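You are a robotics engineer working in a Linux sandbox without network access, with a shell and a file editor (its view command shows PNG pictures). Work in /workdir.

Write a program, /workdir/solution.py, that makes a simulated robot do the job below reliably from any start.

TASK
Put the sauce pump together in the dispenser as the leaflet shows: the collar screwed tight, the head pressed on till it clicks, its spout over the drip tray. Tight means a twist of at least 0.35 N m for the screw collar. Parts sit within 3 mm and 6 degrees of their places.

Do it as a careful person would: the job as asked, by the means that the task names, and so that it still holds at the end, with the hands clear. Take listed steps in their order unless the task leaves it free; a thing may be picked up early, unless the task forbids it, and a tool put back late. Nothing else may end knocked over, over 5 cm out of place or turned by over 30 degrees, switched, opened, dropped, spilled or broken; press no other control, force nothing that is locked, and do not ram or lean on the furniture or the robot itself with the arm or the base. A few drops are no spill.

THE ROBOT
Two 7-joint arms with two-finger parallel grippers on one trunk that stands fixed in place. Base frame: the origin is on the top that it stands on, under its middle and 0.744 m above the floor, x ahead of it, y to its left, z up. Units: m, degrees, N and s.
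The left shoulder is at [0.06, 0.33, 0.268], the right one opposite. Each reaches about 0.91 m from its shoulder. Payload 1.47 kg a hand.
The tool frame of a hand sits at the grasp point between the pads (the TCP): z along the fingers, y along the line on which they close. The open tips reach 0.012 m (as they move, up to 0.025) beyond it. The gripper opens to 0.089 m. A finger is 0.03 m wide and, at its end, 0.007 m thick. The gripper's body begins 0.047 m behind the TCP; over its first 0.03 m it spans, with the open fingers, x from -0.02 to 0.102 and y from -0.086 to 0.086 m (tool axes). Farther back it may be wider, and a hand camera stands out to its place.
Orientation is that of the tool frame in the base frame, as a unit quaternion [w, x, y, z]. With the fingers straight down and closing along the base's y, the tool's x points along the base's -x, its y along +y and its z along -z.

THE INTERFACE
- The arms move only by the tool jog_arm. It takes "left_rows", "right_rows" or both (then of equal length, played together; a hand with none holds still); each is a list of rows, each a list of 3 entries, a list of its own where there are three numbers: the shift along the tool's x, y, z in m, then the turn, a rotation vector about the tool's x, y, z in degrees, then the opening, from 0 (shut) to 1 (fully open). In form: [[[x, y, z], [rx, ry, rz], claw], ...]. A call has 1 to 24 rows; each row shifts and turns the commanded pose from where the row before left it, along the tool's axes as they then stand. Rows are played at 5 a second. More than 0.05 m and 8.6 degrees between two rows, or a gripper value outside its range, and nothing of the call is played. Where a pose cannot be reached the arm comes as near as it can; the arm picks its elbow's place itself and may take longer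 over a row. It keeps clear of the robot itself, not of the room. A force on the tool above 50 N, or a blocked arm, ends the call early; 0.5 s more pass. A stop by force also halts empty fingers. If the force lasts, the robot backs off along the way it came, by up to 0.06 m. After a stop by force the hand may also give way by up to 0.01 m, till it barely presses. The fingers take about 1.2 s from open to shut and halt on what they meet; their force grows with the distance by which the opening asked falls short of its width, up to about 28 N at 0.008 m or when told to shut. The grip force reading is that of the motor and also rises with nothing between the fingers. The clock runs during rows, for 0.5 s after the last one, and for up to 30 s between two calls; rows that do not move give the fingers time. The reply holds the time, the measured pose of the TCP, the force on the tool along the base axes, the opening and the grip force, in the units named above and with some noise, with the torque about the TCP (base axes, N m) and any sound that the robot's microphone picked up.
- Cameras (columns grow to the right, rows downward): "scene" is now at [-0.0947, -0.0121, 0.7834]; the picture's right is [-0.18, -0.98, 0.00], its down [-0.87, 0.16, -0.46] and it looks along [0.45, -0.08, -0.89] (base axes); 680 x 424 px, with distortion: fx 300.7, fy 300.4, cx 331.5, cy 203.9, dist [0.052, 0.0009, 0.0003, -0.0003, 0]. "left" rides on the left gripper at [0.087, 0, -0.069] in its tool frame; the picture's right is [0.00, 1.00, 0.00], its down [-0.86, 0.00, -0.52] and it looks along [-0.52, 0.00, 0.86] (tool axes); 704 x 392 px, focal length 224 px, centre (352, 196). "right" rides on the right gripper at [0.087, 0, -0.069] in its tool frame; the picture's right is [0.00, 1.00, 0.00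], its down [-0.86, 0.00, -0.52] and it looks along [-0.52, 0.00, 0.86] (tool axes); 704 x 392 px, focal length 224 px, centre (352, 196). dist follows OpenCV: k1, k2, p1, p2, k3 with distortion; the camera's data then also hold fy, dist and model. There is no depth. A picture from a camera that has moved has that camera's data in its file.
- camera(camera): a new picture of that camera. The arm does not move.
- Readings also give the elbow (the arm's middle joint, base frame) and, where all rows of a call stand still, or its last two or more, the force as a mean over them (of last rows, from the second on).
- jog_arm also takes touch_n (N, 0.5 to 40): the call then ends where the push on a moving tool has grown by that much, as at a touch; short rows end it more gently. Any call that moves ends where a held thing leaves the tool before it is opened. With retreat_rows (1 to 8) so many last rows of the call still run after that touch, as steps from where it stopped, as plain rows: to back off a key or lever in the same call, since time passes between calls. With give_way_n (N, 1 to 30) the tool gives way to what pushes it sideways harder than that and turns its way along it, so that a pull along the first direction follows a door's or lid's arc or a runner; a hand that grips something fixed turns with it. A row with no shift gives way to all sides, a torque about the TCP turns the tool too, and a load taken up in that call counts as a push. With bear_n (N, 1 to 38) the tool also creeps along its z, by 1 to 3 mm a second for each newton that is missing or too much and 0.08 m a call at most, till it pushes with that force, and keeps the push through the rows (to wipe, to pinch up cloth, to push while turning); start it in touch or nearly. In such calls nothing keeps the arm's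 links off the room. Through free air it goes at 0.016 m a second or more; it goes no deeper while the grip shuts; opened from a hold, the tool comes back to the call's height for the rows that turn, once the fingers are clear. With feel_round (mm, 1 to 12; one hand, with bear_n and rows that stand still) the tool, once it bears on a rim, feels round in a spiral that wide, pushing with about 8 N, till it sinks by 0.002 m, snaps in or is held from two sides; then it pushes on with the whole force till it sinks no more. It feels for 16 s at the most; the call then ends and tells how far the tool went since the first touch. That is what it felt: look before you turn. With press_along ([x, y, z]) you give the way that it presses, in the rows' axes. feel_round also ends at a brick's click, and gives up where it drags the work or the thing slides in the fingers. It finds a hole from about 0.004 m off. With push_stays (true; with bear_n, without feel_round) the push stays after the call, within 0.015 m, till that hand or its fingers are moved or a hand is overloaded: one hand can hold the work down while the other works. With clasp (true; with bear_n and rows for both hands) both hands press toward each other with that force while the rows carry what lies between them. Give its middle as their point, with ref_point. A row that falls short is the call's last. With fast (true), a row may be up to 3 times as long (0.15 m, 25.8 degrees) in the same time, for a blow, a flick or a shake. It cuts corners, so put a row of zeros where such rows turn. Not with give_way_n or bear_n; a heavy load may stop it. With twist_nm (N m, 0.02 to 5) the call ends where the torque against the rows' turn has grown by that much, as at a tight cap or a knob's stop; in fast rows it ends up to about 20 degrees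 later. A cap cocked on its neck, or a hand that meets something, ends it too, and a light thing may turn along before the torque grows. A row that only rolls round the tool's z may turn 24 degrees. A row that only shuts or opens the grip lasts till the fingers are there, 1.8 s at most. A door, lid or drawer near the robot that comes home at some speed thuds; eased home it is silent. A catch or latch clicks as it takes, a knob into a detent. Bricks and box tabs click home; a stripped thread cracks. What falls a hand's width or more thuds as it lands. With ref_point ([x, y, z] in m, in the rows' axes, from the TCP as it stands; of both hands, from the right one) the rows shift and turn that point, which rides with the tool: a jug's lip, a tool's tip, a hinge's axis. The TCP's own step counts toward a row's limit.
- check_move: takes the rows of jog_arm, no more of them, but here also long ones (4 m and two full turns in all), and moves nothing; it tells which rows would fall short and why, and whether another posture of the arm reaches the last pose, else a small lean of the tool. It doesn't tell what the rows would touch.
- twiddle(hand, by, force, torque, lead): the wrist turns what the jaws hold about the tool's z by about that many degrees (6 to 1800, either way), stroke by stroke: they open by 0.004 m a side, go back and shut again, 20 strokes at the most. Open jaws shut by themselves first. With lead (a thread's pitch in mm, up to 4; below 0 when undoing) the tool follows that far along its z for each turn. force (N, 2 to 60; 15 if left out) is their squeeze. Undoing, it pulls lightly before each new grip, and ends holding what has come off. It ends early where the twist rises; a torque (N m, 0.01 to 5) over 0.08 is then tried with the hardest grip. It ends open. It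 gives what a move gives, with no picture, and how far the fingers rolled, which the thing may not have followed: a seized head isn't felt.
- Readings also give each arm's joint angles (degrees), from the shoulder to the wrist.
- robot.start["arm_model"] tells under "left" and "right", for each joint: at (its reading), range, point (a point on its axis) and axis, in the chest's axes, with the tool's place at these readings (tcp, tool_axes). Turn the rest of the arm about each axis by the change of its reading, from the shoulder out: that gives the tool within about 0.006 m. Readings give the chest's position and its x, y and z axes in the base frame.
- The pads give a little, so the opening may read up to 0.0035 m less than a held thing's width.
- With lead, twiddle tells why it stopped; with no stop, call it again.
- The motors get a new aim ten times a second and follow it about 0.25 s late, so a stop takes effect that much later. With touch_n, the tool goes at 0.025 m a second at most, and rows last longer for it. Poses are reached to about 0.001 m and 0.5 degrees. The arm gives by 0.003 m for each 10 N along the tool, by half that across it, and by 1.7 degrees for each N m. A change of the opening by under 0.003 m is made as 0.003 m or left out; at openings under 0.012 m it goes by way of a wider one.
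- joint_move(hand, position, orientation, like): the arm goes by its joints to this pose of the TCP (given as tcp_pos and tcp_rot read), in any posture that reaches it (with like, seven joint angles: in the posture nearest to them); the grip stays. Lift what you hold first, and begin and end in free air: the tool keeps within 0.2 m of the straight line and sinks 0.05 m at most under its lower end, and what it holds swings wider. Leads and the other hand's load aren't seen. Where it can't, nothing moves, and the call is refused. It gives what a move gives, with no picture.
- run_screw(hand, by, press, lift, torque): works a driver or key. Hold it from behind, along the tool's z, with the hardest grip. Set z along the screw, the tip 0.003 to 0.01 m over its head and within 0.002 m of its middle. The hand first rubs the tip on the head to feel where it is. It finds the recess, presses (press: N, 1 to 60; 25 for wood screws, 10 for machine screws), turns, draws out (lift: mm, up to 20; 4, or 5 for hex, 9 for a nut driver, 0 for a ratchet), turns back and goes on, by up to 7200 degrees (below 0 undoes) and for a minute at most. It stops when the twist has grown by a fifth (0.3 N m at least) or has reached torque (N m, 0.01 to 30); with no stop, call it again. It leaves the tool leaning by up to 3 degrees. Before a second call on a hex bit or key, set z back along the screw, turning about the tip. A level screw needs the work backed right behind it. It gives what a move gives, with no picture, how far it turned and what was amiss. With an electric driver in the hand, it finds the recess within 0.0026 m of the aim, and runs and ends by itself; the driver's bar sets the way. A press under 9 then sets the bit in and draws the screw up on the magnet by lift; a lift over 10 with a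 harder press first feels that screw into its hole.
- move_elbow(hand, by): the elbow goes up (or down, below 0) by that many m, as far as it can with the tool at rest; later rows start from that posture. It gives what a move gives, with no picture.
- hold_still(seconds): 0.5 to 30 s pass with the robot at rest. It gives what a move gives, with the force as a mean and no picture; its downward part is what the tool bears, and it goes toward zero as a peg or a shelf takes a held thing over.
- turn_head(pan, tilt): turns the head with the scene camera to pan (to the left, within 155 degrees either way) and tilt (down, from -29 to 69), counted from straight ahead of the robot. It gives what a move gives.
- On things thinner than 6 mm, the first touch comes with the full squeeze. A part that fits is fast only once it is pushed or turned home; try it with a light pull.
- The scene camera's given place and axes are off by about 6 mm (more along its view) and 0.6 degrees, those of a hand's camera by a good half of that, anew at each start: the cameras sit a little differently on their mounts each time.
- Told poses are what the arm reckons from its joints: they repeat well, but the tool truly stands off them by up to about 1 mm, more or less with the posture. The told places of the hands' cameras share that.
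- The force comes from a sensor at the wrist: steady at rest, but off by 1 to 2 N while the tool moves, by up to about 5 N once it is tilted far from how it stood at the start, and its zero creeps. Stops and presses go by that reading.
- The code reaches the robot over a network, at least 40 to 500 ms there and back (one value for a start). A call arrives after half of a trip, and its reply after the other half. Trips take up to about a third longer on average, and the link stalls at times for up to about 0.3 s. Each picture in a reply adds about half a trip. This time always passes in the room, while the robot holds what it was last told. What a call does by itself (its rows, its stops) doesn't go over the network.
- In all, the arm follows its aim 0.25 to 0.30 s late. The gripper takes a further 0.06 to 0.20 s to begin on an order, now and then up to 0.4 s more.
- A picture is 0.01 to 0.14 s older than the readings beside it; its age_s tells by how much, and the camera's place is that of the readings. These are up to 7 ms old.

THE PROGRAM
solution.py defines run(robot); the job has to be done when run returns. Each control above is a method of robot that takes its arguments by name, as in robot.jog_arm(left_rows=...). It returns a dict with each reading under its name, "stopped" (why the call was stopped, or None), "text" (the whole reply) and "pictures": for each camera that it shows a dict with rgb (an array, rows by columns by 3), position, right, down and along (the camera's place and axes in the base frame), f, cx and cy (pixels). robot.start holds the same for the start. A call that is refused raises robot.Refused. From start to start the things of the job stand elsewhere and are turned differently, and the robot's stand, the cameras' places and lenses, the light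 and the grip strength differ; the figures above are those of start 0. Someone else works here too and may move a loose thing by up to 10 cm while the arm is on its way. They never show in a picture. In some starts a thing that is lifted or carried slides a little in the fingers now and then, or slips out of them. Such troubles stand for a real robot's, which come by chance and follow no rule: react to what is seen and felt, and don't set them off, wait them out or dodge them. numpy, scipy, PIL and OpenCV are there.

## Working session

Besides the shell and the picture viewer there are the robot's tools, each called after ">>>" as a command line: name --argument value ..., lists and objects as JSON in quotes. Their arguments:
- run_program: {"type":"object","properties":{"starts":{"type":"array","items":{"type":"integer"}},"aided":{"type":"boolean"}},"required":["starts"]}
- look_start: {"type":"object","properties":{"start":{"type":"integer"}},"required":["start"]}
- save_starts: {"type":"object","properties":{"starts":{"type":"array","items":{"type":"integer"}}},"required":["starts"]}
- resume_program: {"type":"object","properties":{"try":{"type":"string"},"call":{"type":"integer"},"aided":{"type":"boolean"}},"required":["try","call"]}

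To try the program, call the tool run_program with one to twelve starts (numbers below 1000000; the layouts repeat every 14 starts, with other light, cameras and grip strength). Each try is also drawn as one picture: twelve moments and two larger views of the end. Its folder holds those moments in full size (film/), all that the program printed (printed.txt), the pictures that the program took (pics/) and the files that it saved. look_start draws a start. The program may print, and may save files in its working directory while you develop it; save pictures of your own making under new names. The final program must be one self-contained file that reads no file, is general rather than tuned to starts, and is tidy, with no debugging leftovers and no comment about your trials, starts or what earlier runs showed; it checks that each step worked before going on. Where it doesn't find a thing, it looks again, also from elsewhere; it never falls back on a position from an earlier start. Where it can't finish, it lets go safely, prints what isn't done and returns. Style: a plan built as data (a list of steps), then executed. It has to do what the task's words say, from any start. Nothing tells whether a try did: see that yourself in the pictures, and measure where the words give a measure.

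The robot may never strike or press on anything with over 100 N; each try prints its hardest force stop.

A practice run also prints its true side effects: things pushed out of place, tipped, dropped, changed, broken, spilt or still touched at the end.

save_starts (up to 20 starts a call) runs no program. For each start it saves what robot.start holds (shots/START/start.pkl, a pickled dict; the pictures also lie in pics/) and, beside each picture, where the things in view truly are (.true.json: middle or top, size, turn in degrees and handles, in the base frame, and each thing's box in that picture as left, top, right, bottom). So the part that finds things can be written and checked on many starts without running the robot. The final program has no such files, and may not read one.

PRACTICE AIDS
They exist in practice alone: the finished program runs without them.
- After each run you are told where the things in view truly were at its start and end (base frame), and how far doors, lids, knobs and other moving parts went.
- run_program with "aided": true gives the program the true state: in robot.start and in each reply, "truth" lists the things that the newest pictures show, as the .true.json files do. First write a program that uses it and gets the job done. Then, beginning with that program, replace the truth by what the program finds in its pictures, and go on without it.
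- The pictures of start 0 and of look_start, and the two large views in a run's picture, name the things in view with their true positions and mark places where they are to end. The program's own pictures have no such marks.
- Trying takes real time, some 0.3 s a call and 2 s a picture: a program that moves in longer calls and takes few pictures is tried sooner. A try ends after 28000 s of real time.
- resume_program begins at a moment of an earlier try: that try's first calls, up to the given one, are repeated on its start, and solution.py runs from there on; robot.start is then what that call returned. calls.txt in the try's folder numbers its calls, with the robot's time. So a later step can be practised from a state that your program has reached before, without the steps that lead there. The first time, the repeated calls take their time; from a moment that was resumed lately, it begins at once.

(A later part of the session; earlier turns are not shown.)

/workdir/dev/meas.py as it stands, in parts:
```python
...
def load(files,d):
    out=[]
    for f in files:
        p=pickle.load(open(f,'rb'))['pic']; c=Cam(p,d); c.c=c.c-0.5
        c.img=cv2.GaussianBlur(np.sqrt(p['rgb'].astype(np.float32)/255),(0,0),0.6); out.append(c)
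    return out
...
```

View /workdir/v/a.png

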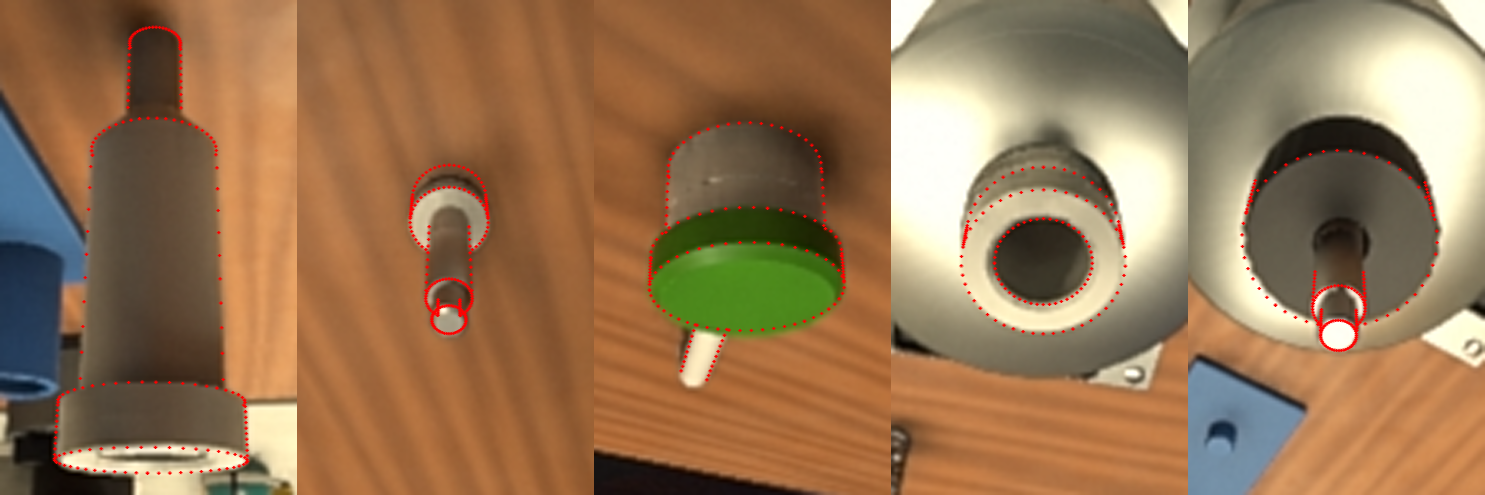

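View /workdir/v/b.png

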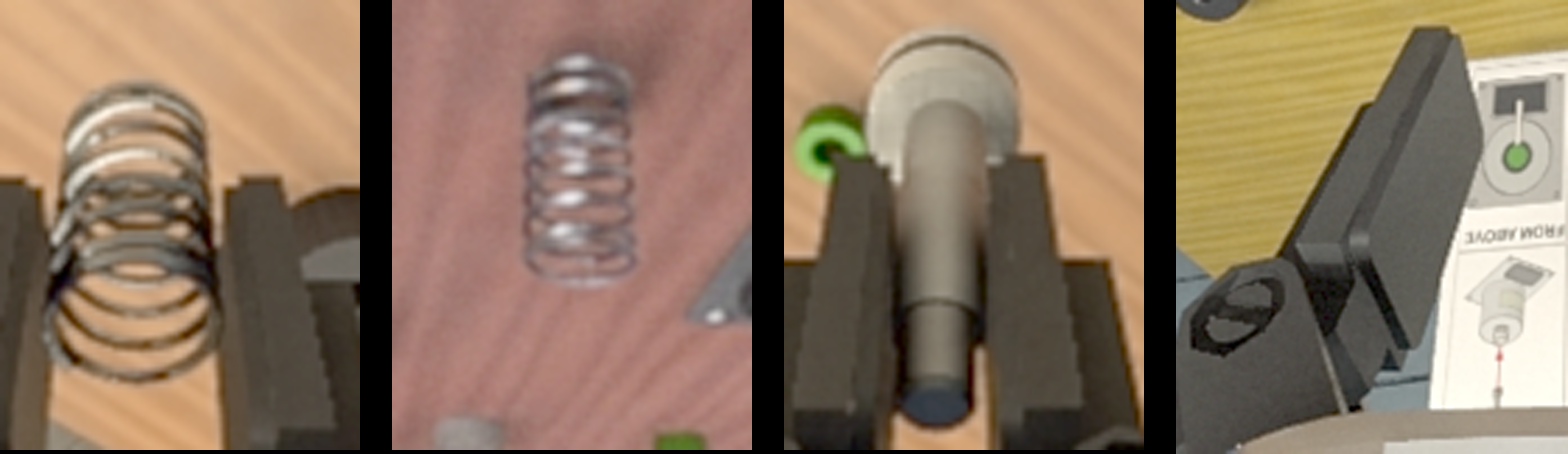

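```bash
cd /workdir; ls; ls dev runs; cat dev/base.py; cat dev/kin.py
```

```text
dev
pics
runs
shots
solution.py
start0
v
dev:
__pycache__
ba.py
base.py
body.py
exp.py
kin.py
m1.py
m2.py
m3.py
meas.py
mont.py
ortho.py
ortho_p.py

runs:
002_start0
003_start0
005_start0
006_start18
007_start32
008_start32
009_start32
010_start32
011_start32
012_start32
013_start0
import numpy as np, cv2, pickle, time
from scipy.spatial.transform import Rotation as Rot
def q2R(q): return Rot.from_quat([q[1],q[2],q[3],q[0]]).as_matrix()
def R2q(R):
    q=Rot.from_matrix(R).as_quat(); return [float(q[3]),float(q[0]),float(q[1]),float(q[2])]
def Rz(a): return Rot.from_euler('z',a,degrees=True).as_matrix()
def Ry(a): return Rot.from_euler('y',a,degrees=True).as_matrix()
def Rx(a): return Rot.from_euler('x',a,degrees=True).as_matrix()
DOWN=np.diag([-1.,1,-1])
def down(yaw,pitch=0): return Rz(yaw)@DOWN@Ry(pitch)
class Bot:
    def __init__(s,robot):
        s.r=robot; s.last=robot.start; s.claw={'left':1.,'right':1.}; s.n=0
        for h in s.claw:
            w=s.last[h+'_gripper_width']
            if w<0.085: s.claw[h]=0.
    def pose(s,h): return np.array(s.last[h+'_tcp_pos']),q2R(s.last[h+'_tcp_rot'])
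    def call(s,name,**k):
        t=time.time()
        r=getattr(s.r,name)(**k)
        if 'left_tcp_pos' in r: s.last=r
        return r
    def rows(s,h,p,R,step=0.04,ang=8,claw=None):
        p0,R0=s.pose(h); p=np.array(p,float)
        rv=Rot.from_matrix(R0.T@R).as_rotvec(degrees=True)
        n=int(max(1,np.ceil(np.linalg.norm(p-p0)/step),np.ceil(np.linalg.norm(rv)/ang)))
        out=[];Rc=R0
        for i in range(n):
            out.append([(Rc.T@(p-p0)/n).tolist(),(rv/n).tolist(),s.claw[h] if claw is None else claw])
            Rc=Rc@Rot.from_rotvec(rv/n,degrees=True).as_matrix()
        return out
    def go(s,h,p,R,step=0.04,**k):
        rows=s.rows(h,p,R,step)
        for i in range(0,len(rows),24):
            r=s.call('jog_arm',**{h+'_rows':rows[i:i+24]},**k)
            if r['stopped']: break
        return r
    def grip(s,h,c,n=1):
        s.claw[h]=c
        return s.call('jog_arm',**{h+'_rows':[[[0,0,0],[0,0,0],c]]*n})
    def snap(s,cam,name):
        r=s.r.camera(camera=cam); pic=r['pictures'][cam]
        cv2.imwrite(name+'.png',pic['rgb'][:,:,::-1])
        pickle.dump(dict(pic=pic,last={k:v for k,v in s.last.items() if k!='pictures'}),open(name+'.pkl','wb'))
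        return pic
def look_pose(target,dist,yaw,pitch):
    R=down(yaw,pitch); al=R@np.array([-0.5157,0,0.8567]); c=np.array(target)-dist*al
    return c-R@np.array([0.087,0,-0.069]),R
from meas import *
def turn(axis,point,ang):
    K=np.cross(np.eye(3),axis); a=np.radians(ang); R=np.eye(3)+np.sin(a)*K+(1-np.cos(a))*K@K
    T=np.eye(4); T[:3,:3]=R; T[:3,3]=point-R@point; return T
class Kin:
    def __init__(s,st,h):
        m=st['arm_model'][h]; c=np.array(st['chest position'])
        ax=np.array(m['axis']); ax/=np.linalg.norm(ax,axis=1,keepdims=True); pt=np.array(m['point'])+c
        T=np.eye(4); s.ax=[];s.pt=[]
        for a,p,q in zip(ax,pt,m['at']):
            s.ax.append(T[:3,:3]@a); s.pt.append(T[:3,:3]@p+T[:3,3]); T=T@turn(a,p,-q)
        M=np.eye(4); M[:3,:3]=np.array(m['tool_axes']).T; M[:3,3]=np.array(m['tcp'])+c; s.M=T@M
    def links(s,q):
        T=np.eye(4); L=[T]
        for a,p,x in zip(s.ax,s.pt,q): T=T@turn(a,p,x); L.append(T)
        return L
    def fk(s,q): return s.links(q)[-1]@s.M
if __name__=='__main__':
    st=pickle.load(open('shots/0/start.pkl','rb'))
    for h in('left','right'):
        k=Kin(st,h); print(np.c_[k.ax,k.pt]); print(k.M)
        for s in range(1,14,3):
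            d=pickle.load(open(f'shots/{s}/start.pkl','rb')); T=k.fk(d[h+'_joint angles']); print((T[:3,3]-d[h+'_tcp_pos'])*1000, Rot.from_matrix(T[:3,:3].T@q2R(d[h+'_tcp_rot'])).as_rotvec(degrees=True))
    for s in list(range(14))+[18,19,20,21,22,23]:
        d=pickle.load(open(f'shots/{s}/start.pkl','rb')); print(s,np.round(d['left_joint angles']).astype(int),np.round(d['right_joint angles']).astype(int))
```

```bash
cd /workdir; cat dev/meas.py; cat dev/exp.py; cat dev/body.py; cat dev/ba.py | head -60; cat dev/ortho.py dev/ortho_p.py; cat solution.py
```

```text
from ba import *
from scipy.ndimage import map_coordinates
def load(files,d):
    out=[]
    for f in files:
        p=pickle.load(open(f,'rb'))['pic']; c=Cam(p,d); c.c=c.c-0.5
        c.img=cv2.GaussianBlur(np.sqrt(p['rgb'].astype(np.float32)/255),(0,0),0.6); out.append(c)
    return out
def hidden(P,C,cyl):
    D=C-P; h=np.zeros(len(P),bool)
    for z0,z1,r in cyl:
        dz=np.where(abs(D[:,2])<1e-9,1e-9,D[:,2])
        ta,tb=(z0+3e-4-P[:,2])/dz,(z1-3e-4-P[:,2])/dz
        lo,hi=np.clip(np.minimum(ta,tb),0,1),np.clip(np.maximum(ta,tb),0,1)
        t=np.clip(-(P[:,:2]*D[:,:2]).sum(1)/((D[:,:2]**2).sum(1)+1e-12),lo,hi)
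        h|=(hi>lo)&(np.linalg.norm(P[:,:2]+t[:,None]*D[:,:2],axis=1)<r-3e-4)
    return h
def circle(z,r,n=48):
    a=np.arange(n)*2*np.pi/n; return np.c_[r*np.cos(a),r*np.sin(a),z+0*a],np.c_[-np.sin(a),np.cos(a),0*a]
def line(a,b,n=16):
    a,b=np.array(a,float),np.array(b,float); t=np.linspace(.08,.92,n)[:,None]; return a+t*(b-a),np.tile((b-a)/np.linalg.norm(b-a),(n,1))
def sides(z0,z1,r,C,n=10):
    a=np.arctan2(C[1],C[0]); b=np.arccos(np.clip(r/np.hypot(C[0],C[1]),-1,1))
    L=[line([r*np.cos(a+s*b),r*np.sin(a+s*b),z0],[r*np.cos(a+s*b),r*np.sin(a+s*b),z1],n) for s in(1,-1)]
    return np.vstack([l[0] for l in L]),np.vstack([l[1] for l in L])
def fit(model,x,cams,radii=(6,4,3,2,1.5,1.5),cal=None,prior=None):
    # model(x,cam)-> P,T world, visible
    x=np.array(x,float); x0=x.copy(); n=len(x)
    if cal is not None: x=np.r_[x,cal]
    def setc(x):
        if cal is not None:
            for c in cams: c.set(x[n:])
    for rad in radii:
        setc(x); M=[]
        for c in cams:
            P,T,v=model(x[:n],c); u=c.proj(P); t=c.proj(P+1e-4*T)-u; t/=np.linalg.norm(t,axis=1,keepdims=True)+1e-12; N=np.c_[-t[:,1],t[:,0]]
            v=v&(u[:,0]>5)&(u[:,0]<698)&(u[:,1]>5)&(u[:,1]<386)
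            s=np.arange(-rad-1,rad+1.01,0.25); q=(u[:,None]+s[None,:,None]*N[:,None]).astype(np.float32)
            I=cv2.remap(c.img,q[...,0],q[...,1],cv2.INTER_CUBIC); g=np.linalg.norm(I[:,4:]-I[:,:-4],axis=2); s=s[2:-2]
            k=np.clip(np.argmax(g*np.exp(-.5*(s/rad)**2),1),1,len(s)-2); i=np.arange(len(k))
            for _ in range(2): k=np.clip(k+(g[i,k+1]>g[i,k])*1-(g[i,k-1]>g[i,k])*1,1,len(s)-2)
            a,b,cc=g[i,k-1],g[i,k],g[i,k+1]; ok=(b>=a)&(b>=cc)
            o=s[k]+0.25*np.clip(0.5*(a-cc)/(a-2*b+cc-1e-9),-1,1)
            M.append((u+o[:,None]*N,N,v*ok*np.clip(b/0.1,0,1)))
        def res(x):
            setc(x); r=[(((c.proj(model(x[:n],c)[0])-q)*N).sum(1)*w) for c,(q,N,w) in zip(cams,M)]
            return np.concatenate(r+[(x[:n]-x0)*(1 if prior is None else prior)])
        x=least_squares(res,x,loss='cauchy',f_scale=max(0.3,rad/4),x_scale=1e-3,max_nfev=8).x
    e=res(x); print('med',np.median(abs(e[e!=0])))
    return x
def draw(model,x,c,box,s=3):
    im=cv2.resize(c.p['rgb'][box[1]:box[3],box[0]:box[2],::-1],None,fx=s,fy=s,interpolation=cv2.INTER_CUBIC)
    P,T,v=model(x,c)
    for u in (c.proj(P[v])+0.5-box[:2])*s-0.5: cv2.circle(im,(int(u[0]*8),int(u[1]*8)),8,(0,0,255),-1,cv2.LINE_AA,3)
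    return im
from meas import *
def dmodel(x,c):
    X,Y,Z,yaw=x[:4]; xf,xb,w,zn,rn,zl,rl,rb,t0,t1,tw,tz=0.125,-0.07,0.075,0.11,0.0162,0.0945,0.0565,0.055,0.062,0.118,0.048,0.0064
    R=Rz(np.degrees(yaw)); o=np.array([X,Y,Z]); C=R.T@(c.C-o)
    E=[line([xf,-w,0],[xf,w,0]),line([xb,-w,0],[xb,w,0]),line([xf,w,0],[xb,w,0]),line([xf,-w,0],[xb,-w,0]),circle(zn,rn),circle(zl,rl,96),sides(0,zl-0.005,rb,C),
      line([t0,-tw,tz],[t0,tw,tz]),line([t1,-tw,tz],[t1,tw,tz]),line([t0,tw,tz],[t1,tw,tz]),line([t0,-tw,tz],[t1,-tw,tz])]
    P=np.vstack([e[0] for e in E]);T=np.vstack([e[1] for e in E])
    return P@R.T+o,T@R.T,~hidden(P,C,[(0,zl,rb),(zl-0.003,zl,rl),(zl,zn,0.02)])
def tip(w): return 0.012+np.sqrt(0.055**2-(w/2-0.0087)**2)-0.042
class B(Bot):
    def say(s,h,tag,r=None):
        r=r or s.last
        print(tag,'t',r['time'],'p',r[h+'_tcp_pos'],'F',r[h+'_force'],'M',r[h+'_ft_torque'],'w',r[h+'_gripper_width'],r[h+'_grasp_force'],(r['stopped'] or '')[:230].replace('the commanded pose now lies on the row\'s line, as far along as the tool got',''),{k:v for k,v in r.items() if not any(k.startswith(a) for a in('left_','right_','chest','head pan','time','text','stopped','truth','pictures','left joints','right joints'))} or '')
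    def view(s,h,c,d,yaw,pitch,name):
        p,R=look_pose(c,d,yaw,pitch)
        t=s.r.check_move(**{h+'_rows':s.rows(h,p,R,0.1,20)})
        if 'every' not in t['text']: print(name,p,t['text']); return
        s.go(h,p,R); s.call('hold_still',seconds=0.5); s.snap(h,name)
    def true(s,name):
        r=s.r.camera(camera='scene')
        t=[t for t in r['truth'] if name in t['name']]
        if t: print('   true',t[0]['name'],t[0]['centre'],t[0]['tilt'],t[0]['yaw'],t[0]['foot_top_z']); return t[0]
    def pick(s,h,xy,top,w,depth,R,up=0.25,op=None):
        z=top-depth+tip(w)
        s.go(h,[*s.pose(h)[0][:2],up],s.pose(h)[1])
        s.claw[h]=op or min(1,(w+0.025)/0.089)
        s.go(h,[*xy,up],R); s.go(h,[*xy,z+0.02],R); s.go(h,[*xy,z],R,step=0.01,touch_n=5); s.say(h,'at')
        s.grip(h,0); s.say(h,'grip')
        s.go(h,[*xy,z+0.02],R,step=0.01); s.go(h,[*xy,up],R); s.say(h,'up')
        return z-top
from kin import *
from mont import mont
from ortho_p import projs
# link, from, to, radius  (mm, stretched-up arm, about base axis)
LINKS=[(0,(0,0,10),(0,0,150),48),(0,(-50,0,45),(-85,0,45),25),
(1,(0,0,160),(0,-8,240),47),(1,(0,-22,268),(0,35,268),52),
(2,(0,78,268),(0,78,375),48),(2,(0,60,385),(0,0,390),48),(2,(0,0,400),(0,0,450),46),
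(3,(0,0,450),(52,30,550),46),(3,(52,35,561),(52,-15,561),46),
(4,(52,-58,561),(0,-50,615),44),(4,(-15,-50,630),(-25,5,640),46),(4,(-25,0,640),(-25,0,745),46),
(5,(-25,-10,760),(-25,-55,820),32),(5,(-25,-55,830),(-25,-50,903),38),
(6,(-25,-20,903),(-25,20,903),44),(6,(-25,0,903),(-101,0,905),45),(6,(-101,0,895),(-101,0,965),44)]
HAND=[((0,0,-170),(0,0,-150),40),((0,40,-165),(0,48,-165),12),((0,-14,-125),(0,14,-125),40),((0,-22,-92),(0,22,-92),31),((0,-30,-67),(0,30,-67),23),((-36,0,-92),(-36,0,-108),20),
((88,-4,-80),(88,4,-80),19),((35,0,-122),(80,0,-87),9),((0,45,-82),(0,74,-68),13),((0,-45,-82),(0,-74,-68),13),((0,74,-62),(0,56,-38),13),((0,-74,-62),(0,-56,-38),13),((0,50,-30),(0,50,10),5),((0,-50,-30),(0,-50,10),5)]
MAST=[((0,0,10),(0,0,65),50),((35,0,120),(-70,0,120),35),((-10,0,130),(-150,0,740),25)]
def sph(a,b,r):
    a,b=np.array(a)/1e3,np.array(b)/1e3; n=int(np.ceil(np.linalg.norm(b-a)/(r*0.3e-3)))+1
    return [(p,r/1e3) for p in np.linspace(a,b,n)]
def spheres(K,q):
    L=K.links(q); base=K.pt[0]*[1,1,0]; S=[]
    for l,a,b,r in LINKS: S.append([(L[l][:3,:3]@(p*[1,-np.sign(base[1]),1]+base)+L[l][:3,3],r) for p,r in sph(a,b,r)])
    T=L[-1]@K.M
    for a,b,r in HAND: S.append([(T[:3,:3]@p+T[:3,3],r) for p,r in sph(a,b,r)])
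    return S
def over(f,K,d=None,box=None,s=1,hs=('right',)):
    D=pickle.load(open(f,'rb')); p=dict(D['pic'])
    if d is not None:
        c=Cam(p,d); p.update(position=c.C,right=c.R[0],down=c.R[1],along=c.R[2])
    im=cv2.resize(p['rgb'][:,:,::-1],None,fx=s,fy=s,interpolation=cv2.INTER_CUBIC)
    u=np.random.default_rng(0).normal(size=(150,3)); u/=np.linalg.norm(u,axis=1,keepdims=True)
    m=np.zeros(im.shape[:2],np.uint8)
    for S in sum([spheres(K[h],D['last'][h+'_joint angles']) for h in hs],[])+[sph(*m) for m in MAST]:
        X=np.vstack([c+r*u for c,r in S])
        if ((X-p['position'])@p['along']).min()<0.08: continue
        cv2.fillConvexPoly(m,cv2.convexHull(((projs(p,X)+.5)*s).astype(np.int32)),255)
    cv2.drawContours(im,cv2.findContours(m,cv2.RETR_LIST,cv2.CHAIN_APPROX_NONE)[0],-1,(0,0,255),1)
    if box: im=im[int(box[1]*s):int(box[3]*s),int(box[0]*s):int(box[2]*s)]
    return im
if __name__=='__main__':
    st=pickle.load(open('shots/0/start.pkl','rb')); K={h:Kin(st,h) for h in('left','right')}
    d=np.r_[-0.0074,0.0002,-0.0018,np.radians([-0.12,-0.31,-0.08])]; r='runs/013_start0/'
    mont([over(r+'h0.pkl',K,d,[130,0,450,320],1.4),over(r+'s1.pkl',K,None,[0,0,500,424],1),over(r+'s2.pkl',K,None,[180,100,680,424],1,('left',))],'v/a.png',3,1)
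    mont([over(r+f'h{i}.pkl',K,d,[290,140,410,270],3) for i in (0,1)]+[over('runs/005_start0/s0.pkl',K,None,None,1,('left','right'))],'v/b.png',3,1)
import pickle,sys,cv2,numpy as np,glob,itertools
from scipy.optimize import least_squares
sys.path.insert(0,'/workdir/dev')
from base import *
np.set_printoptions(precision=4,suppress=True,linewidth=160)
class Cam:
    def __init__(s,p,d=None):
        s.p=p; s.C0=np.array(p['position']); R=np.array([p['right'],p['down'],p['along']]); u,_,vt=np.linalg.svd(R); s.R0=u@vt
        s.f=p['f']; s.c=np.array([p['cx'],p['cy']]); s.set(np.zeros(6) if d is None else d)
    def set(s,d):
        s.C=s.C0+s.R0.T@d[:3]; s.R=Rot.from_rotvec(d[3:6]).as_matrix()@s.R0
        s.dc=d[6:8] if len(d)>6 else np.zeros(2); s.df=d[8] if len(d)>8 else 0
    def proj(s,X):
        Y=(np.asarray(X)-s.C)@s.R.T; return Y[...,:2]/Y[...,2:]*(s.f+s.df)+s.c+s.dc
    def ray(s,uv):
        uv=np.asarray(uv,float); v=np.concatenate([(uv-s.c-s.dc)/(s.f+s.df),np.ones(uv.shape[:-1]+(1,))],-1)@s.R
        return v/np.linalg.norm(v,axis=-1,keepdims=True)
    def onz(s,uv,z):
        r=s.ray(uv); return s.C+r*((z-s.C[2])/r[...,2:])
def ba(pics,n=6):
    sift=cv2.SIFT_create(contrastThreshold=0.02,enable_precise_upscale=True)
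    F=[]
    for p in pics:
        g=cv2.cvtColor(p['rgb'],cv2.COLOR_RGB2GRAY); m=np.full(g.shape,255,np.uint8)
        cv2.fillPoly(m,[np.array([[240,225],[290,225],[290,392],[70,392]]),np.array([[430,225],[480,225],[660,392],[430,392]]),np.array([[70,360],[660,360],[660,392],[70,392]])],0)
        F.append(sift.detectAndCompute(g,m))
    cams=[Cam(p) for p in pics]; M=[]
    def epi(a,b,ua,ub):
        ra,rb=a.ray(ua),b.ray(ub); t=b.C-a.C; t=t/np.linalg.norm(t)
        na,nb=np.cross(t,ra),np.cross(t,rb)
        return 224*np.sum(na*rb,1)/np.sqrt(np.sum(na**2,1)+np.sum(nb**2,1))
    for i,j in itertools.combinations(range(len(pics)),2):
        m=cv2.BFMatcher().knnMatch(F[i][1],F[j][1],k=2); m=[a for a,b in m if a.distance<0.7*b.distance]
        if len(m)<5 or np.linalg.norm(cams[i].C-cams[j].C)<0.02: continue
        ua=np.array([F[i][0][a.queryIdx].pt for a in m]); ub=np.array([F[j][0][a.trainIdx].pt for a in m])
        k=abs(epi(cams[i],cams[j],ua,ub))<8; M.append((i,j,ua[k],ub[k]))
    def res(d):
        for c in cams: c.set(d)
        return np.concatenate([epi(cams[i],cams[j],a,b) for i,j,a,b in M])
    d=np.zeros(n)
    for fs in (2,0.4):
        r=least_squares(res,d,loss='cauchy',f_scale=fs,x_scale=[1e-3]*6+[1]*(n-6)); d=r.x
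    e=res(d); print(len(e),np.median(abs(e)),d[:3]*1000,np.degrees(d[3:6]),d[6:])
    return d
if __name__=='__main__':
    pics=[pickle.load(open(f,'rb'))['pic'] for f in sorted(glob.glob('runs/005_start0/d??.pkl'))]
    d=ba(pics); ba(pics,8); ba(pics,9); ba(pics[::2]); ba(pics[1::2])
    pics=[pickle.load(open(f,'rb'))['pic'] for f in sorted(glob.glob('runs/003_start0/d?.pkl')+glob.glob('runs/002_start0/leaf?.pkl'))]; ba(pics)
import pickle,json,sys,cv2,numpy as np
sys.path.insert(0,'/workdir/dev')
from base import *
from mont import mont
def projs(p,X):
    R=np.array([p['right'],p['down'],p['along']]); Y=(X-p['position'])@R.T; x=Y[...,0]/Y[...,2]; y=Y[...,1]/Y[...,2]
    k=p.get('dist',np.zeros(5)); r=x*x+y*y; s=1+k[0]*r+k[1]*r*r
    return np.stack([p['f']*(x*s+2*k[2]*x*y+k[3]*(r+2*x*x))+p['cx']-.5,p.get('fy',p['f'])*(y*s+k[2]*(r+2*y*y)+2*k[3]*x*y)+p['cy']-.5],-1)
ims=[]
for s in range(14):
    d=pickle.load(open(f'shots/{s}/start.pkl','rb')); T={t['name']:t for t in json.load(open(f'shots/{s}/pics/000_scene.true.json'))['things']}
    L=T['sauce pump leaflet']; R=Rz(L['yaw']); c=np.array(L['centre']); c[2]=L['foot_top_z'][0]
    u,v=np.meshgrid(np.arange(-0.95,0.95,0.004),np.arange(0.35,-0.75,-0.004))
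    X=np.stack([u,v,0*u],-1)@R.T+c; q=projs(d['pictures']['scene'],X).astype(np.float32)
    im=cv2.remap(d['pictures']['scene']['rgb'][:,:,::-1],q[...,0],q[...,1],cv2.INTER_LINEAR); im=(255*(im/255.)**0.75).astype(np.uint8)
    for a in np.arange(-0.8,0.9,0.2):
        for b in np.arange(-0.6,0.3,0.2): cv2.circle(im,(int((a+.95)/.004),int((0.35-b)/.004)),1,(255,255,0),-1)
    cv2.putText(im,str(s),(5,20),0,0.7,(0,255,255),2)
    ims.append(im)
    print(s,[ (n.split()[-1][:3],*np.round((R.T@(np.array(t['centre'])-c))[:2],2).tolist()) for n,t in T.items() if 'leaf' not in n])
mont(ims,'v/a.png',3,1)
import pickle,json,sys,cv2,numpy as np
sys.path.insert(0,'/workdir/dev')
from base import *
from mont import mont
def projs(p,X):
    R=np.array([p['right'],p['down'],p['along']]); Y=(X-p['position'])@R.T; x=Y[...,0]/Y[...,2]; y=Y[...,1]/Y[...,2]
    k=p.get('dist',np.zeros(5)); r=x*x+y*y; s=1+k[0]*r+k[1]*r*r
    return np.stack([p['f']*(x*s+2*k[2]*x*y+k[3]*(r+2*x*x))+p['cx']-.5,p.get('fy',p['f'])*(y*s+k[2]*(r+2*y*y)+2*k[3]*x*y)+p['cy']-.5],-1)
import sys; sys.path.insert(0,'/workdir/dev')
from exp import *
from kin import Kin
def run(robot):
    b=B(robot); K={h:Kin(robot.start,h) for h in('left','right')}
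    def jm(h,q):
        T=K[h].fk(q); t0=b.last['time']
        try: r=b.call('joint_move',hand=h,position=T[:3,3].tolist(),orientation=R2q(T[:3,:3]),like=list(q))
        except robot.Refused as e: print('REF',q,e); return
        print(q,r[h+'_joint angles'],round(r['time']-t0,1),r['stopped'],(np.array(r[h+'_tcp_pos'])-T[:3,3])*1000)
    jm('left',[48,0,0,100,0,90,-128]); jm('left',[0,-20,0,90,0,100,-170]);jm('left',[0,-20,0,90,0,100,0])
    jm('right',[0,-15,0,100,0,110,90]); 
    for i,q in enumerate([[20,-10,0,80,0,90,20],[20,-10,0,80,0,90,110],[20,-10,0,80,0,90,-70]]):
        jm('right',q)
        if i==0:
            p,R=b.pose('right'); print(p)
            pl,Rl=look_pose(p+[0,0,0.12],0.42,-90,-55); print(pl)
            b.go('left',[0.42,0.35,0.42],down(-90,-30)); b.go('left',pl,Rl); b.say('left','l')
        b.call('hold_still',seconds=0.5); b.snap('left','h%d'%i)
    b.grip('right',0.3); b.snap('left','h3')
    jm('right',[20,-10,0,80,0,90,20]); b.snap('left','h4')
    for i,(yaw,pit) in enumerate([(-125,-58),(-150,-58)]):
        b.go('left',[0.3,0.15,0.4],down(yaw,pit)); b.say('left','l'); b.snap('left','m%d'%i)
    b.go('left',[0.35,0.2,0.4],down(-90))
    for i,(pan,tilt) in enumerate([(0,-29),(-55,35),(55,35)]):
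        b.call('turn_head',pan=pan,tilt=tilt); b.snap('scene','s%d'%i)
```

```bash
cd /workdir; ls shots shots/0 shots/0/pics; cat shots/0/pics/000_scene.true.json | head -60; ls runs/005_start0 runs/007_start32 runs/008_start32 runs/010_start32 runs/011_start32 runs/012_start32 runs/013_start0; cat dev/mont.py; python3 - <<'E'
import pickle
d=pickle.load(open('shots/0/start.pkl','rb'))
print({k:(v if k!='pictures' else {c:{a:(b if a!='rgb' else b.shape) for a,b in p.items()} for c,p in v.items()}) for k,v in d.items()})
E
```

```text
shots:
0
1
10
1006
11
12
13
14
15
16
17
18
19
2
20
21
22
23
24
25
26
27
28
3
34
35
39
4
5
500003
6
7
8
9

shots/0:
pics
start.pkl

shots/0/pics:
000_left.json
000_left.png
000_left.true.json
000_right.json
000_right.png
000_right.true.json
000_scene.json
000_scene.png
000_scene.true.json
{"time_s": 0.0, "things": [{"name": "pump barrel", "centre": [0.212, 0.294, 0.049], "size": [0.039, 0.039, 0.107], "yaw": 155.0, "tilt": 0, "foot_top_z": [-0.004, 0.103], "box": [172, 235, 202, 260]}, {"name": "valve ball", "centre": [0.214, -0.119, 0.01], "size": [0.014, 0.014, 0.014], "yaw": 26.0, "tilt": 127, "foot_top_z": [-0.002, 0.021]}, {"name": "pump spring", "centre": [0.304, -0.215, 0.017], "size": [0.022, 0.021, 0.042], "yaw": -61.0, "tilt": 0, "foot_top_z": [-0.004, 0.038], "box": [373, 188, 382, 201]}, {"name": "pump plunger", "centre": [0.199, -0.37, 0.028], "size": [0.023, 0.023, 0.065], "yaw": -49.0, "tilt": 0, "foot_top_z": [-0.004, 0.061], "box": [435, 210, 448, 225]}, {"name": "portion ring", "centre": [0.243, -0.406, 0.003], "size": [0.025, 0.025, 0.014], "yaw": 4.0, "tilt": 0, "foot_top_z": [-0.004, 0.01], "box": [440, 201, 447, 209]}, {"name": "screw collar", "centre": [0.441, -0.43, 0.01], "size": [0.052, 0.052, 0.028], "yaw": 79.0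, "tilt": 0, "foot_top_z": [-0.004, 0.024], "box": [423, 139, 441, 157]}, {"name": "pump head", "centre": [0.349, -0.343, 0.01], "size": [0.036, 0.105, 0.029], "yaw": 7.0, "tilt": 0, "foot_top_z": [-0.004, 0.025], "box": [397, 171, 430, 186]}, {"name": "sauce pump leaflet", "centre": [0.6, -0.043, 0.128], "size": [0.42, 0.193, 0.265], "yaw": -82.0, "tilt": 0, "foot_top_z": [-0.004, 0.261], "box": [210, 29, 374, 168]}, {"name": "drying stand", "centre": [0.213, 0.149, 0.027], "size": [0.21, 0.064, 0.062], "yaw": -75.0, "tilt": 0, "foot_top_z": [-0.004, 0.058], "box": [212, 222, 295, 274]}]}runs/005_start0:
calls.txt
d00.pkl
d00.png
d01.pkl
d01.png
d02.pkl
d02.png
d03.pkl
d03.png
d04.pkl
d04.png
d08.pkl
d08.png
d09.pkl
d09.png
d10.pkl
d10.png
d11.pkl
d11.png
d12.pkl
d12.png
d13.pkl
d13.png
f0.pkl
f0.png
f1.pkl
f1.png
f2.pkl
f2.png
f3.pkl
f3.png
film
film.png
pics
printed.txt
s0.pkl
s0.png
s1.pkl
s1.png
s2.pkl
s2.png
s3.pkl
s3.png
s4.pkl
s4.png
solution.py

runs/007_start32:
barrel1.pkl
barrel1.png
calls.txt
d00.pkl
d00.png
d01.pkl
d01.png
d02.pkl
d02.png
d03.pkl
d03.png
d04.pkl
d04.png
d05.pkl
d05.png
d06.pkl
d06.png
d07.pkl
d07.png
d08.pkl
d08.png
film
film.png
head0.pkl
head0.png
head1.pkl
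head1.png
pics
plunger0.pkl
plunger0.png
printed.txt
solution.py
x.npy

runs/008_start32:
calls.txt
film
film.png
h_ball.pkl
h_ball.png
h_barrel.pkl
h_barrel.png
h_plunger.pkl
h_plunger.png
h_spring.pkl
h_spring.png
i_ball.pkl
i_ball.png
i_barrel.pkl
i_barrel.png
i_plunger.pkl
i_plunger.png
i_spring.pkl
i_spring.png
o_ball.pkl
o_ball.png
o_barrel.pkl
o_barrel.png
o_plunger.pkl
o_plunger.png
o_spring.pkl
o_spring.png
pics
printed.txt
solution.py

runs/010_start32:
calls.txt
film
film.png
h_collar.pkl
h_collar.png
o_collar.pkl
o_collar.png
pics
printed.txt
s_collar.pkl
s_collar.png
solution.py
t_collar.pkl
t_collar.png

runs/011_start32:
calls.txt
film
film.png
h_head.pkl
h_head.png
h_ring.pkl
h_ring.png
i_collar.pkl
i_collar.png
i_ring.pkl
i_ring.png
o_head.pkl
o_head.png
o_ring.pkl
o_ring.png
pics
printed.txt
s_head.pkl
s_head.png
solution.py

runs/012_start32:
calls.txt
film
film.png
i_head.pkl
i_head.png
pics
printed.txt
s_head.pkl
s_head.png
solution.py

runs/013_start0:
calls.txt
film
film.png
h0.pkl
h0.png
h1.pkl
h1.png
h2.pkl
h2.png
h3.pkl
h3.png
h4.pkl
h4.png
m0.pkl
m0.png
m1.pkl
m1.png
pics
printed.txt
s0.pkl
s0.png
s1.pkl
s1.png
s2.pkl
s2.png
solution.py
import sys, cv2, numpy as np
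def mont(files, out, cols=2, s=1.0):
    ims=[cv2.imread(f) if isinstance(f,str) else f for f in files]
    ims=[cv2.resize(i,None,fx=s,fy=s,interpolation=cv2.INTER_AREA if s<1 else cv2.INTER_CUBIC) for i in ims]
    h=max(i.shape[0] for i in ims); w=max(i.shape[1] for i in ims)
    rows=(len(ims)+cols-1)//cols
    M=np.zeros((rows*h,cols*w,3),np.uint8)
    for k,i in enumerate(ims):
        M[k//cols*h:k//cols*h+i.shape[0],k%cols*w:k%cols*w+i.shape[1]]=i
    cv2.imwrite(out,M)
if __name__=='__main__':
    mont(sys.argv[4:],sys.argv[1],int(sys.argv[2]),float(sys.argv[3]))
{'stopped': None, 'text': 'time: 0.0\nleft_tcp_pos: [0.3851, -0.0714, 0.3169]\nleft_tcp_rot: [0.0, -0.001, 1.0, 0.0]\nleft_force: [0.0, 0.0, 0.0]\nleft_ft_torque: [0.0, 0.0, 0.0]\nleft_gripper_width: 0.0887\nleft_grasp_force: 0.1\nleft_joint angles: [48.0, 7.4, 3.2, 93.4, -0.4, 79.2, -128.7]\nleft_elbow: [0.1179, 0.2609, 0.552]\nright_tcp_pos: [0.0741, -0.7301, 0.3121]\nright_tcp_rot: [0.001, 0.001, 1.0, 0.0]\nright_force: [0.0, 0.0, 0.0]\nright_ft_torque: [0.0, 0.0, 0.0]\nright_gripper_width: 0.0887\nright_grasp_force: 0.0\nright_joint angles: [-83.2, -15.4, -4.2, 119.0, -1.0, 76.4, 93.0]\nright_elbow: [0.0531, -0.3041, 0.564]\nchest position: [-0.0001, 0.0001, 0.268]\nchest axes: [[1.0, 0.0, 0.0], [0.0, 1.0, 0.0], [0.0, 0.0, 1.0]]\nhead pan, tilt: [-10.5, 62.5]', 'time': 0.0, 'left_tcp_pos': [0.3851, -0.0714, 0.3169], 'left_tcp_rot': [0.0, -0.001, 1.0, 0.0], 'left_force': [0.0, 0.0, 0.0], 'left_ft_torque': [0.0, 0.0, 0.0], 'left_gripper_width': 0.0887, 'left_grasp_force': 0.1, 'left_joint angles': [48.0, 7.4, 3.2, 93.4, -0.4, 79.2, -128.7], 'left_elbow': [0.1179, 0.2609, 0.552], 'right_tcp_pos': [0.0741, -0.7301, 0.3121], 'right_tcp_rot': [0.001, 0.001, 1.0, 0.0], 'right_force': [0.0, 0.0, 0.0], 'right_ft_torque':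 [0.0, 0.0, 0.0], 'right_gripper_width': 0.0887, 'right_grasp_force': 0.0, 'right_joint angles': [-83.2, -15.4, -4.2, 119.0, -1.0, 76.4, 93.0], 'right_elbow': [0.0531, -0.3041, 0.564], 'chest position': [-0.0001, 0.0001, 0.268], 'chest axes': [[1.0, 0.0, 0.0], [0.0, 1.0, 0.0], [0.0, 0.0, 1.0]], 'head pan, tilt': [-10.5, 62.5], 'pictures': {'scene': {'position': array([-0.0947, -0.0121,  0.7834]), 'right': array([-0.1816, -0.9834,  0.    ]), 'down': array([-0.8726,  0.1611, -0.4611]), 'along': array([ 0.4534, -0.0837, -0.8874]), 'f': 300.7, 'cx': 331.5, 'cy': 203.9, 'fy': 300.4, 'dist': array([ 0.052 ,  0.0009,  0.0003, -0.0003,  0.    ]), 'model': 'radial', 'age_s': 0.111, 'rgb': (424, 680, 3)}, 'right': {'position': array([-0.012 , -0.7306,  0.38  ]), 'right': array([ 0.002 ,  1.    , -0.0011]), 'down': array([ 0.8551, -0.0011,  0.5186]), 'along': array([ 0.5186, -0.0019, -0.8551]), 'f': 223.7, 'cx': 352.0, 'cy': 196.0, 'age_s': 0.101, 'rgb': (392, 704, 3)}, 'left': {'position': array([ 0.2983, -0.0703,  0.3859]), 'right': array([-0.0012,  1.    , -0.0014]), 'down': array([0.8567, 0.0018, 0.5157]), 'along': array([ 5.157e-01, -6.000e-04, -8.567e-01]), 'f': 223.7, 'cx': 352.0, 'cy': 196.0, 'age_s': 0.091, 'rgb': (392, 704, 3)}}, 'arm_model': {'left': {'at': [48.03, 7.39, 3.2, 93.42, -0.39, 79.21, -128.67], 'range': [[-175.0, 175.0], [-116.0, 118.0], [-175.0, 175.0], [-3.0, 181.0], [-175.0, 175.0], [-95.0, 178.0], [-175.0, 175.0]], 'point': [[0.06, 0.33, 0.0], [0.06, 0.33, 0.0], [0.0852, 0.302, 0.2906], [0.1178, 0.2614, 0.2839], [0.3378, -0.0121, 0.2958], [0.3378, -0.0121, 0.2958], [0.3853, -0.0714, 0.1988]], 'axis': [[0.0, 0.0, -1.0], [0.7434, 0.6688, 0.0], [-0.086, 0.0956, -0.9917], [0.7793, 0.6266, -0.0072], [-0.6145, 0.7664, 0.1874], [0.7801, 0.6256, -0.0005], [0.0006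, 0.0001, 1.0]], 'slides': [False, False, False, False, False, False, False], 'tcp': [0.3852, -0.0714, 0.049], 'tool_axes': [[-1.0, -0.0009, 0.0006], [-0.0009, 1.0, -0.0001], [-0.0006, -0.0001, -1.0]]}, 'right': {'at': [-83.25, -15.35, -4.22, 118.97, -0.99, 76.36, 93.03], 'range': [[-175.0, 175.0], [-116.0, 118.0], [-175.0, 175.0], [-3.0, 181.0], [-175.0, 175.0], [-95.0, 178.0], [-175.0, 175.0]], 'point': [[0.06, -0.33, 0.0], [0.06, -0.33, 0.0], [0.0509, -0.253, 0.2826], [0.053, -0.3036, 0.2964], [0.0695, -0.6543, 0.2909], [0.0695, -0.6543, 0.2909], [0.0737, -0.7302, 0.1939]], 'axis': [[0.0, 0.0, 1.0], [0.9931, 0.1176, 0.0], [-0.0311, 0.2629, 0.9643], [0.9987, 0.0468, 0.0195], [0.0501, -0.9705, -0.236], [0.9987, 0.0509, 0.0026], [0.0026, 0.0004, -1.0]], 'slides': [False, False, False, False, False, False, False], 'tcp': [0.0741, -0.7301, 0.0441], 'tool_axes': [[-1.0, 0.002, -0.0026], [0.002, 1.0, 0.0004], [0.0026, 0.0004, -1.0]]}}}
```

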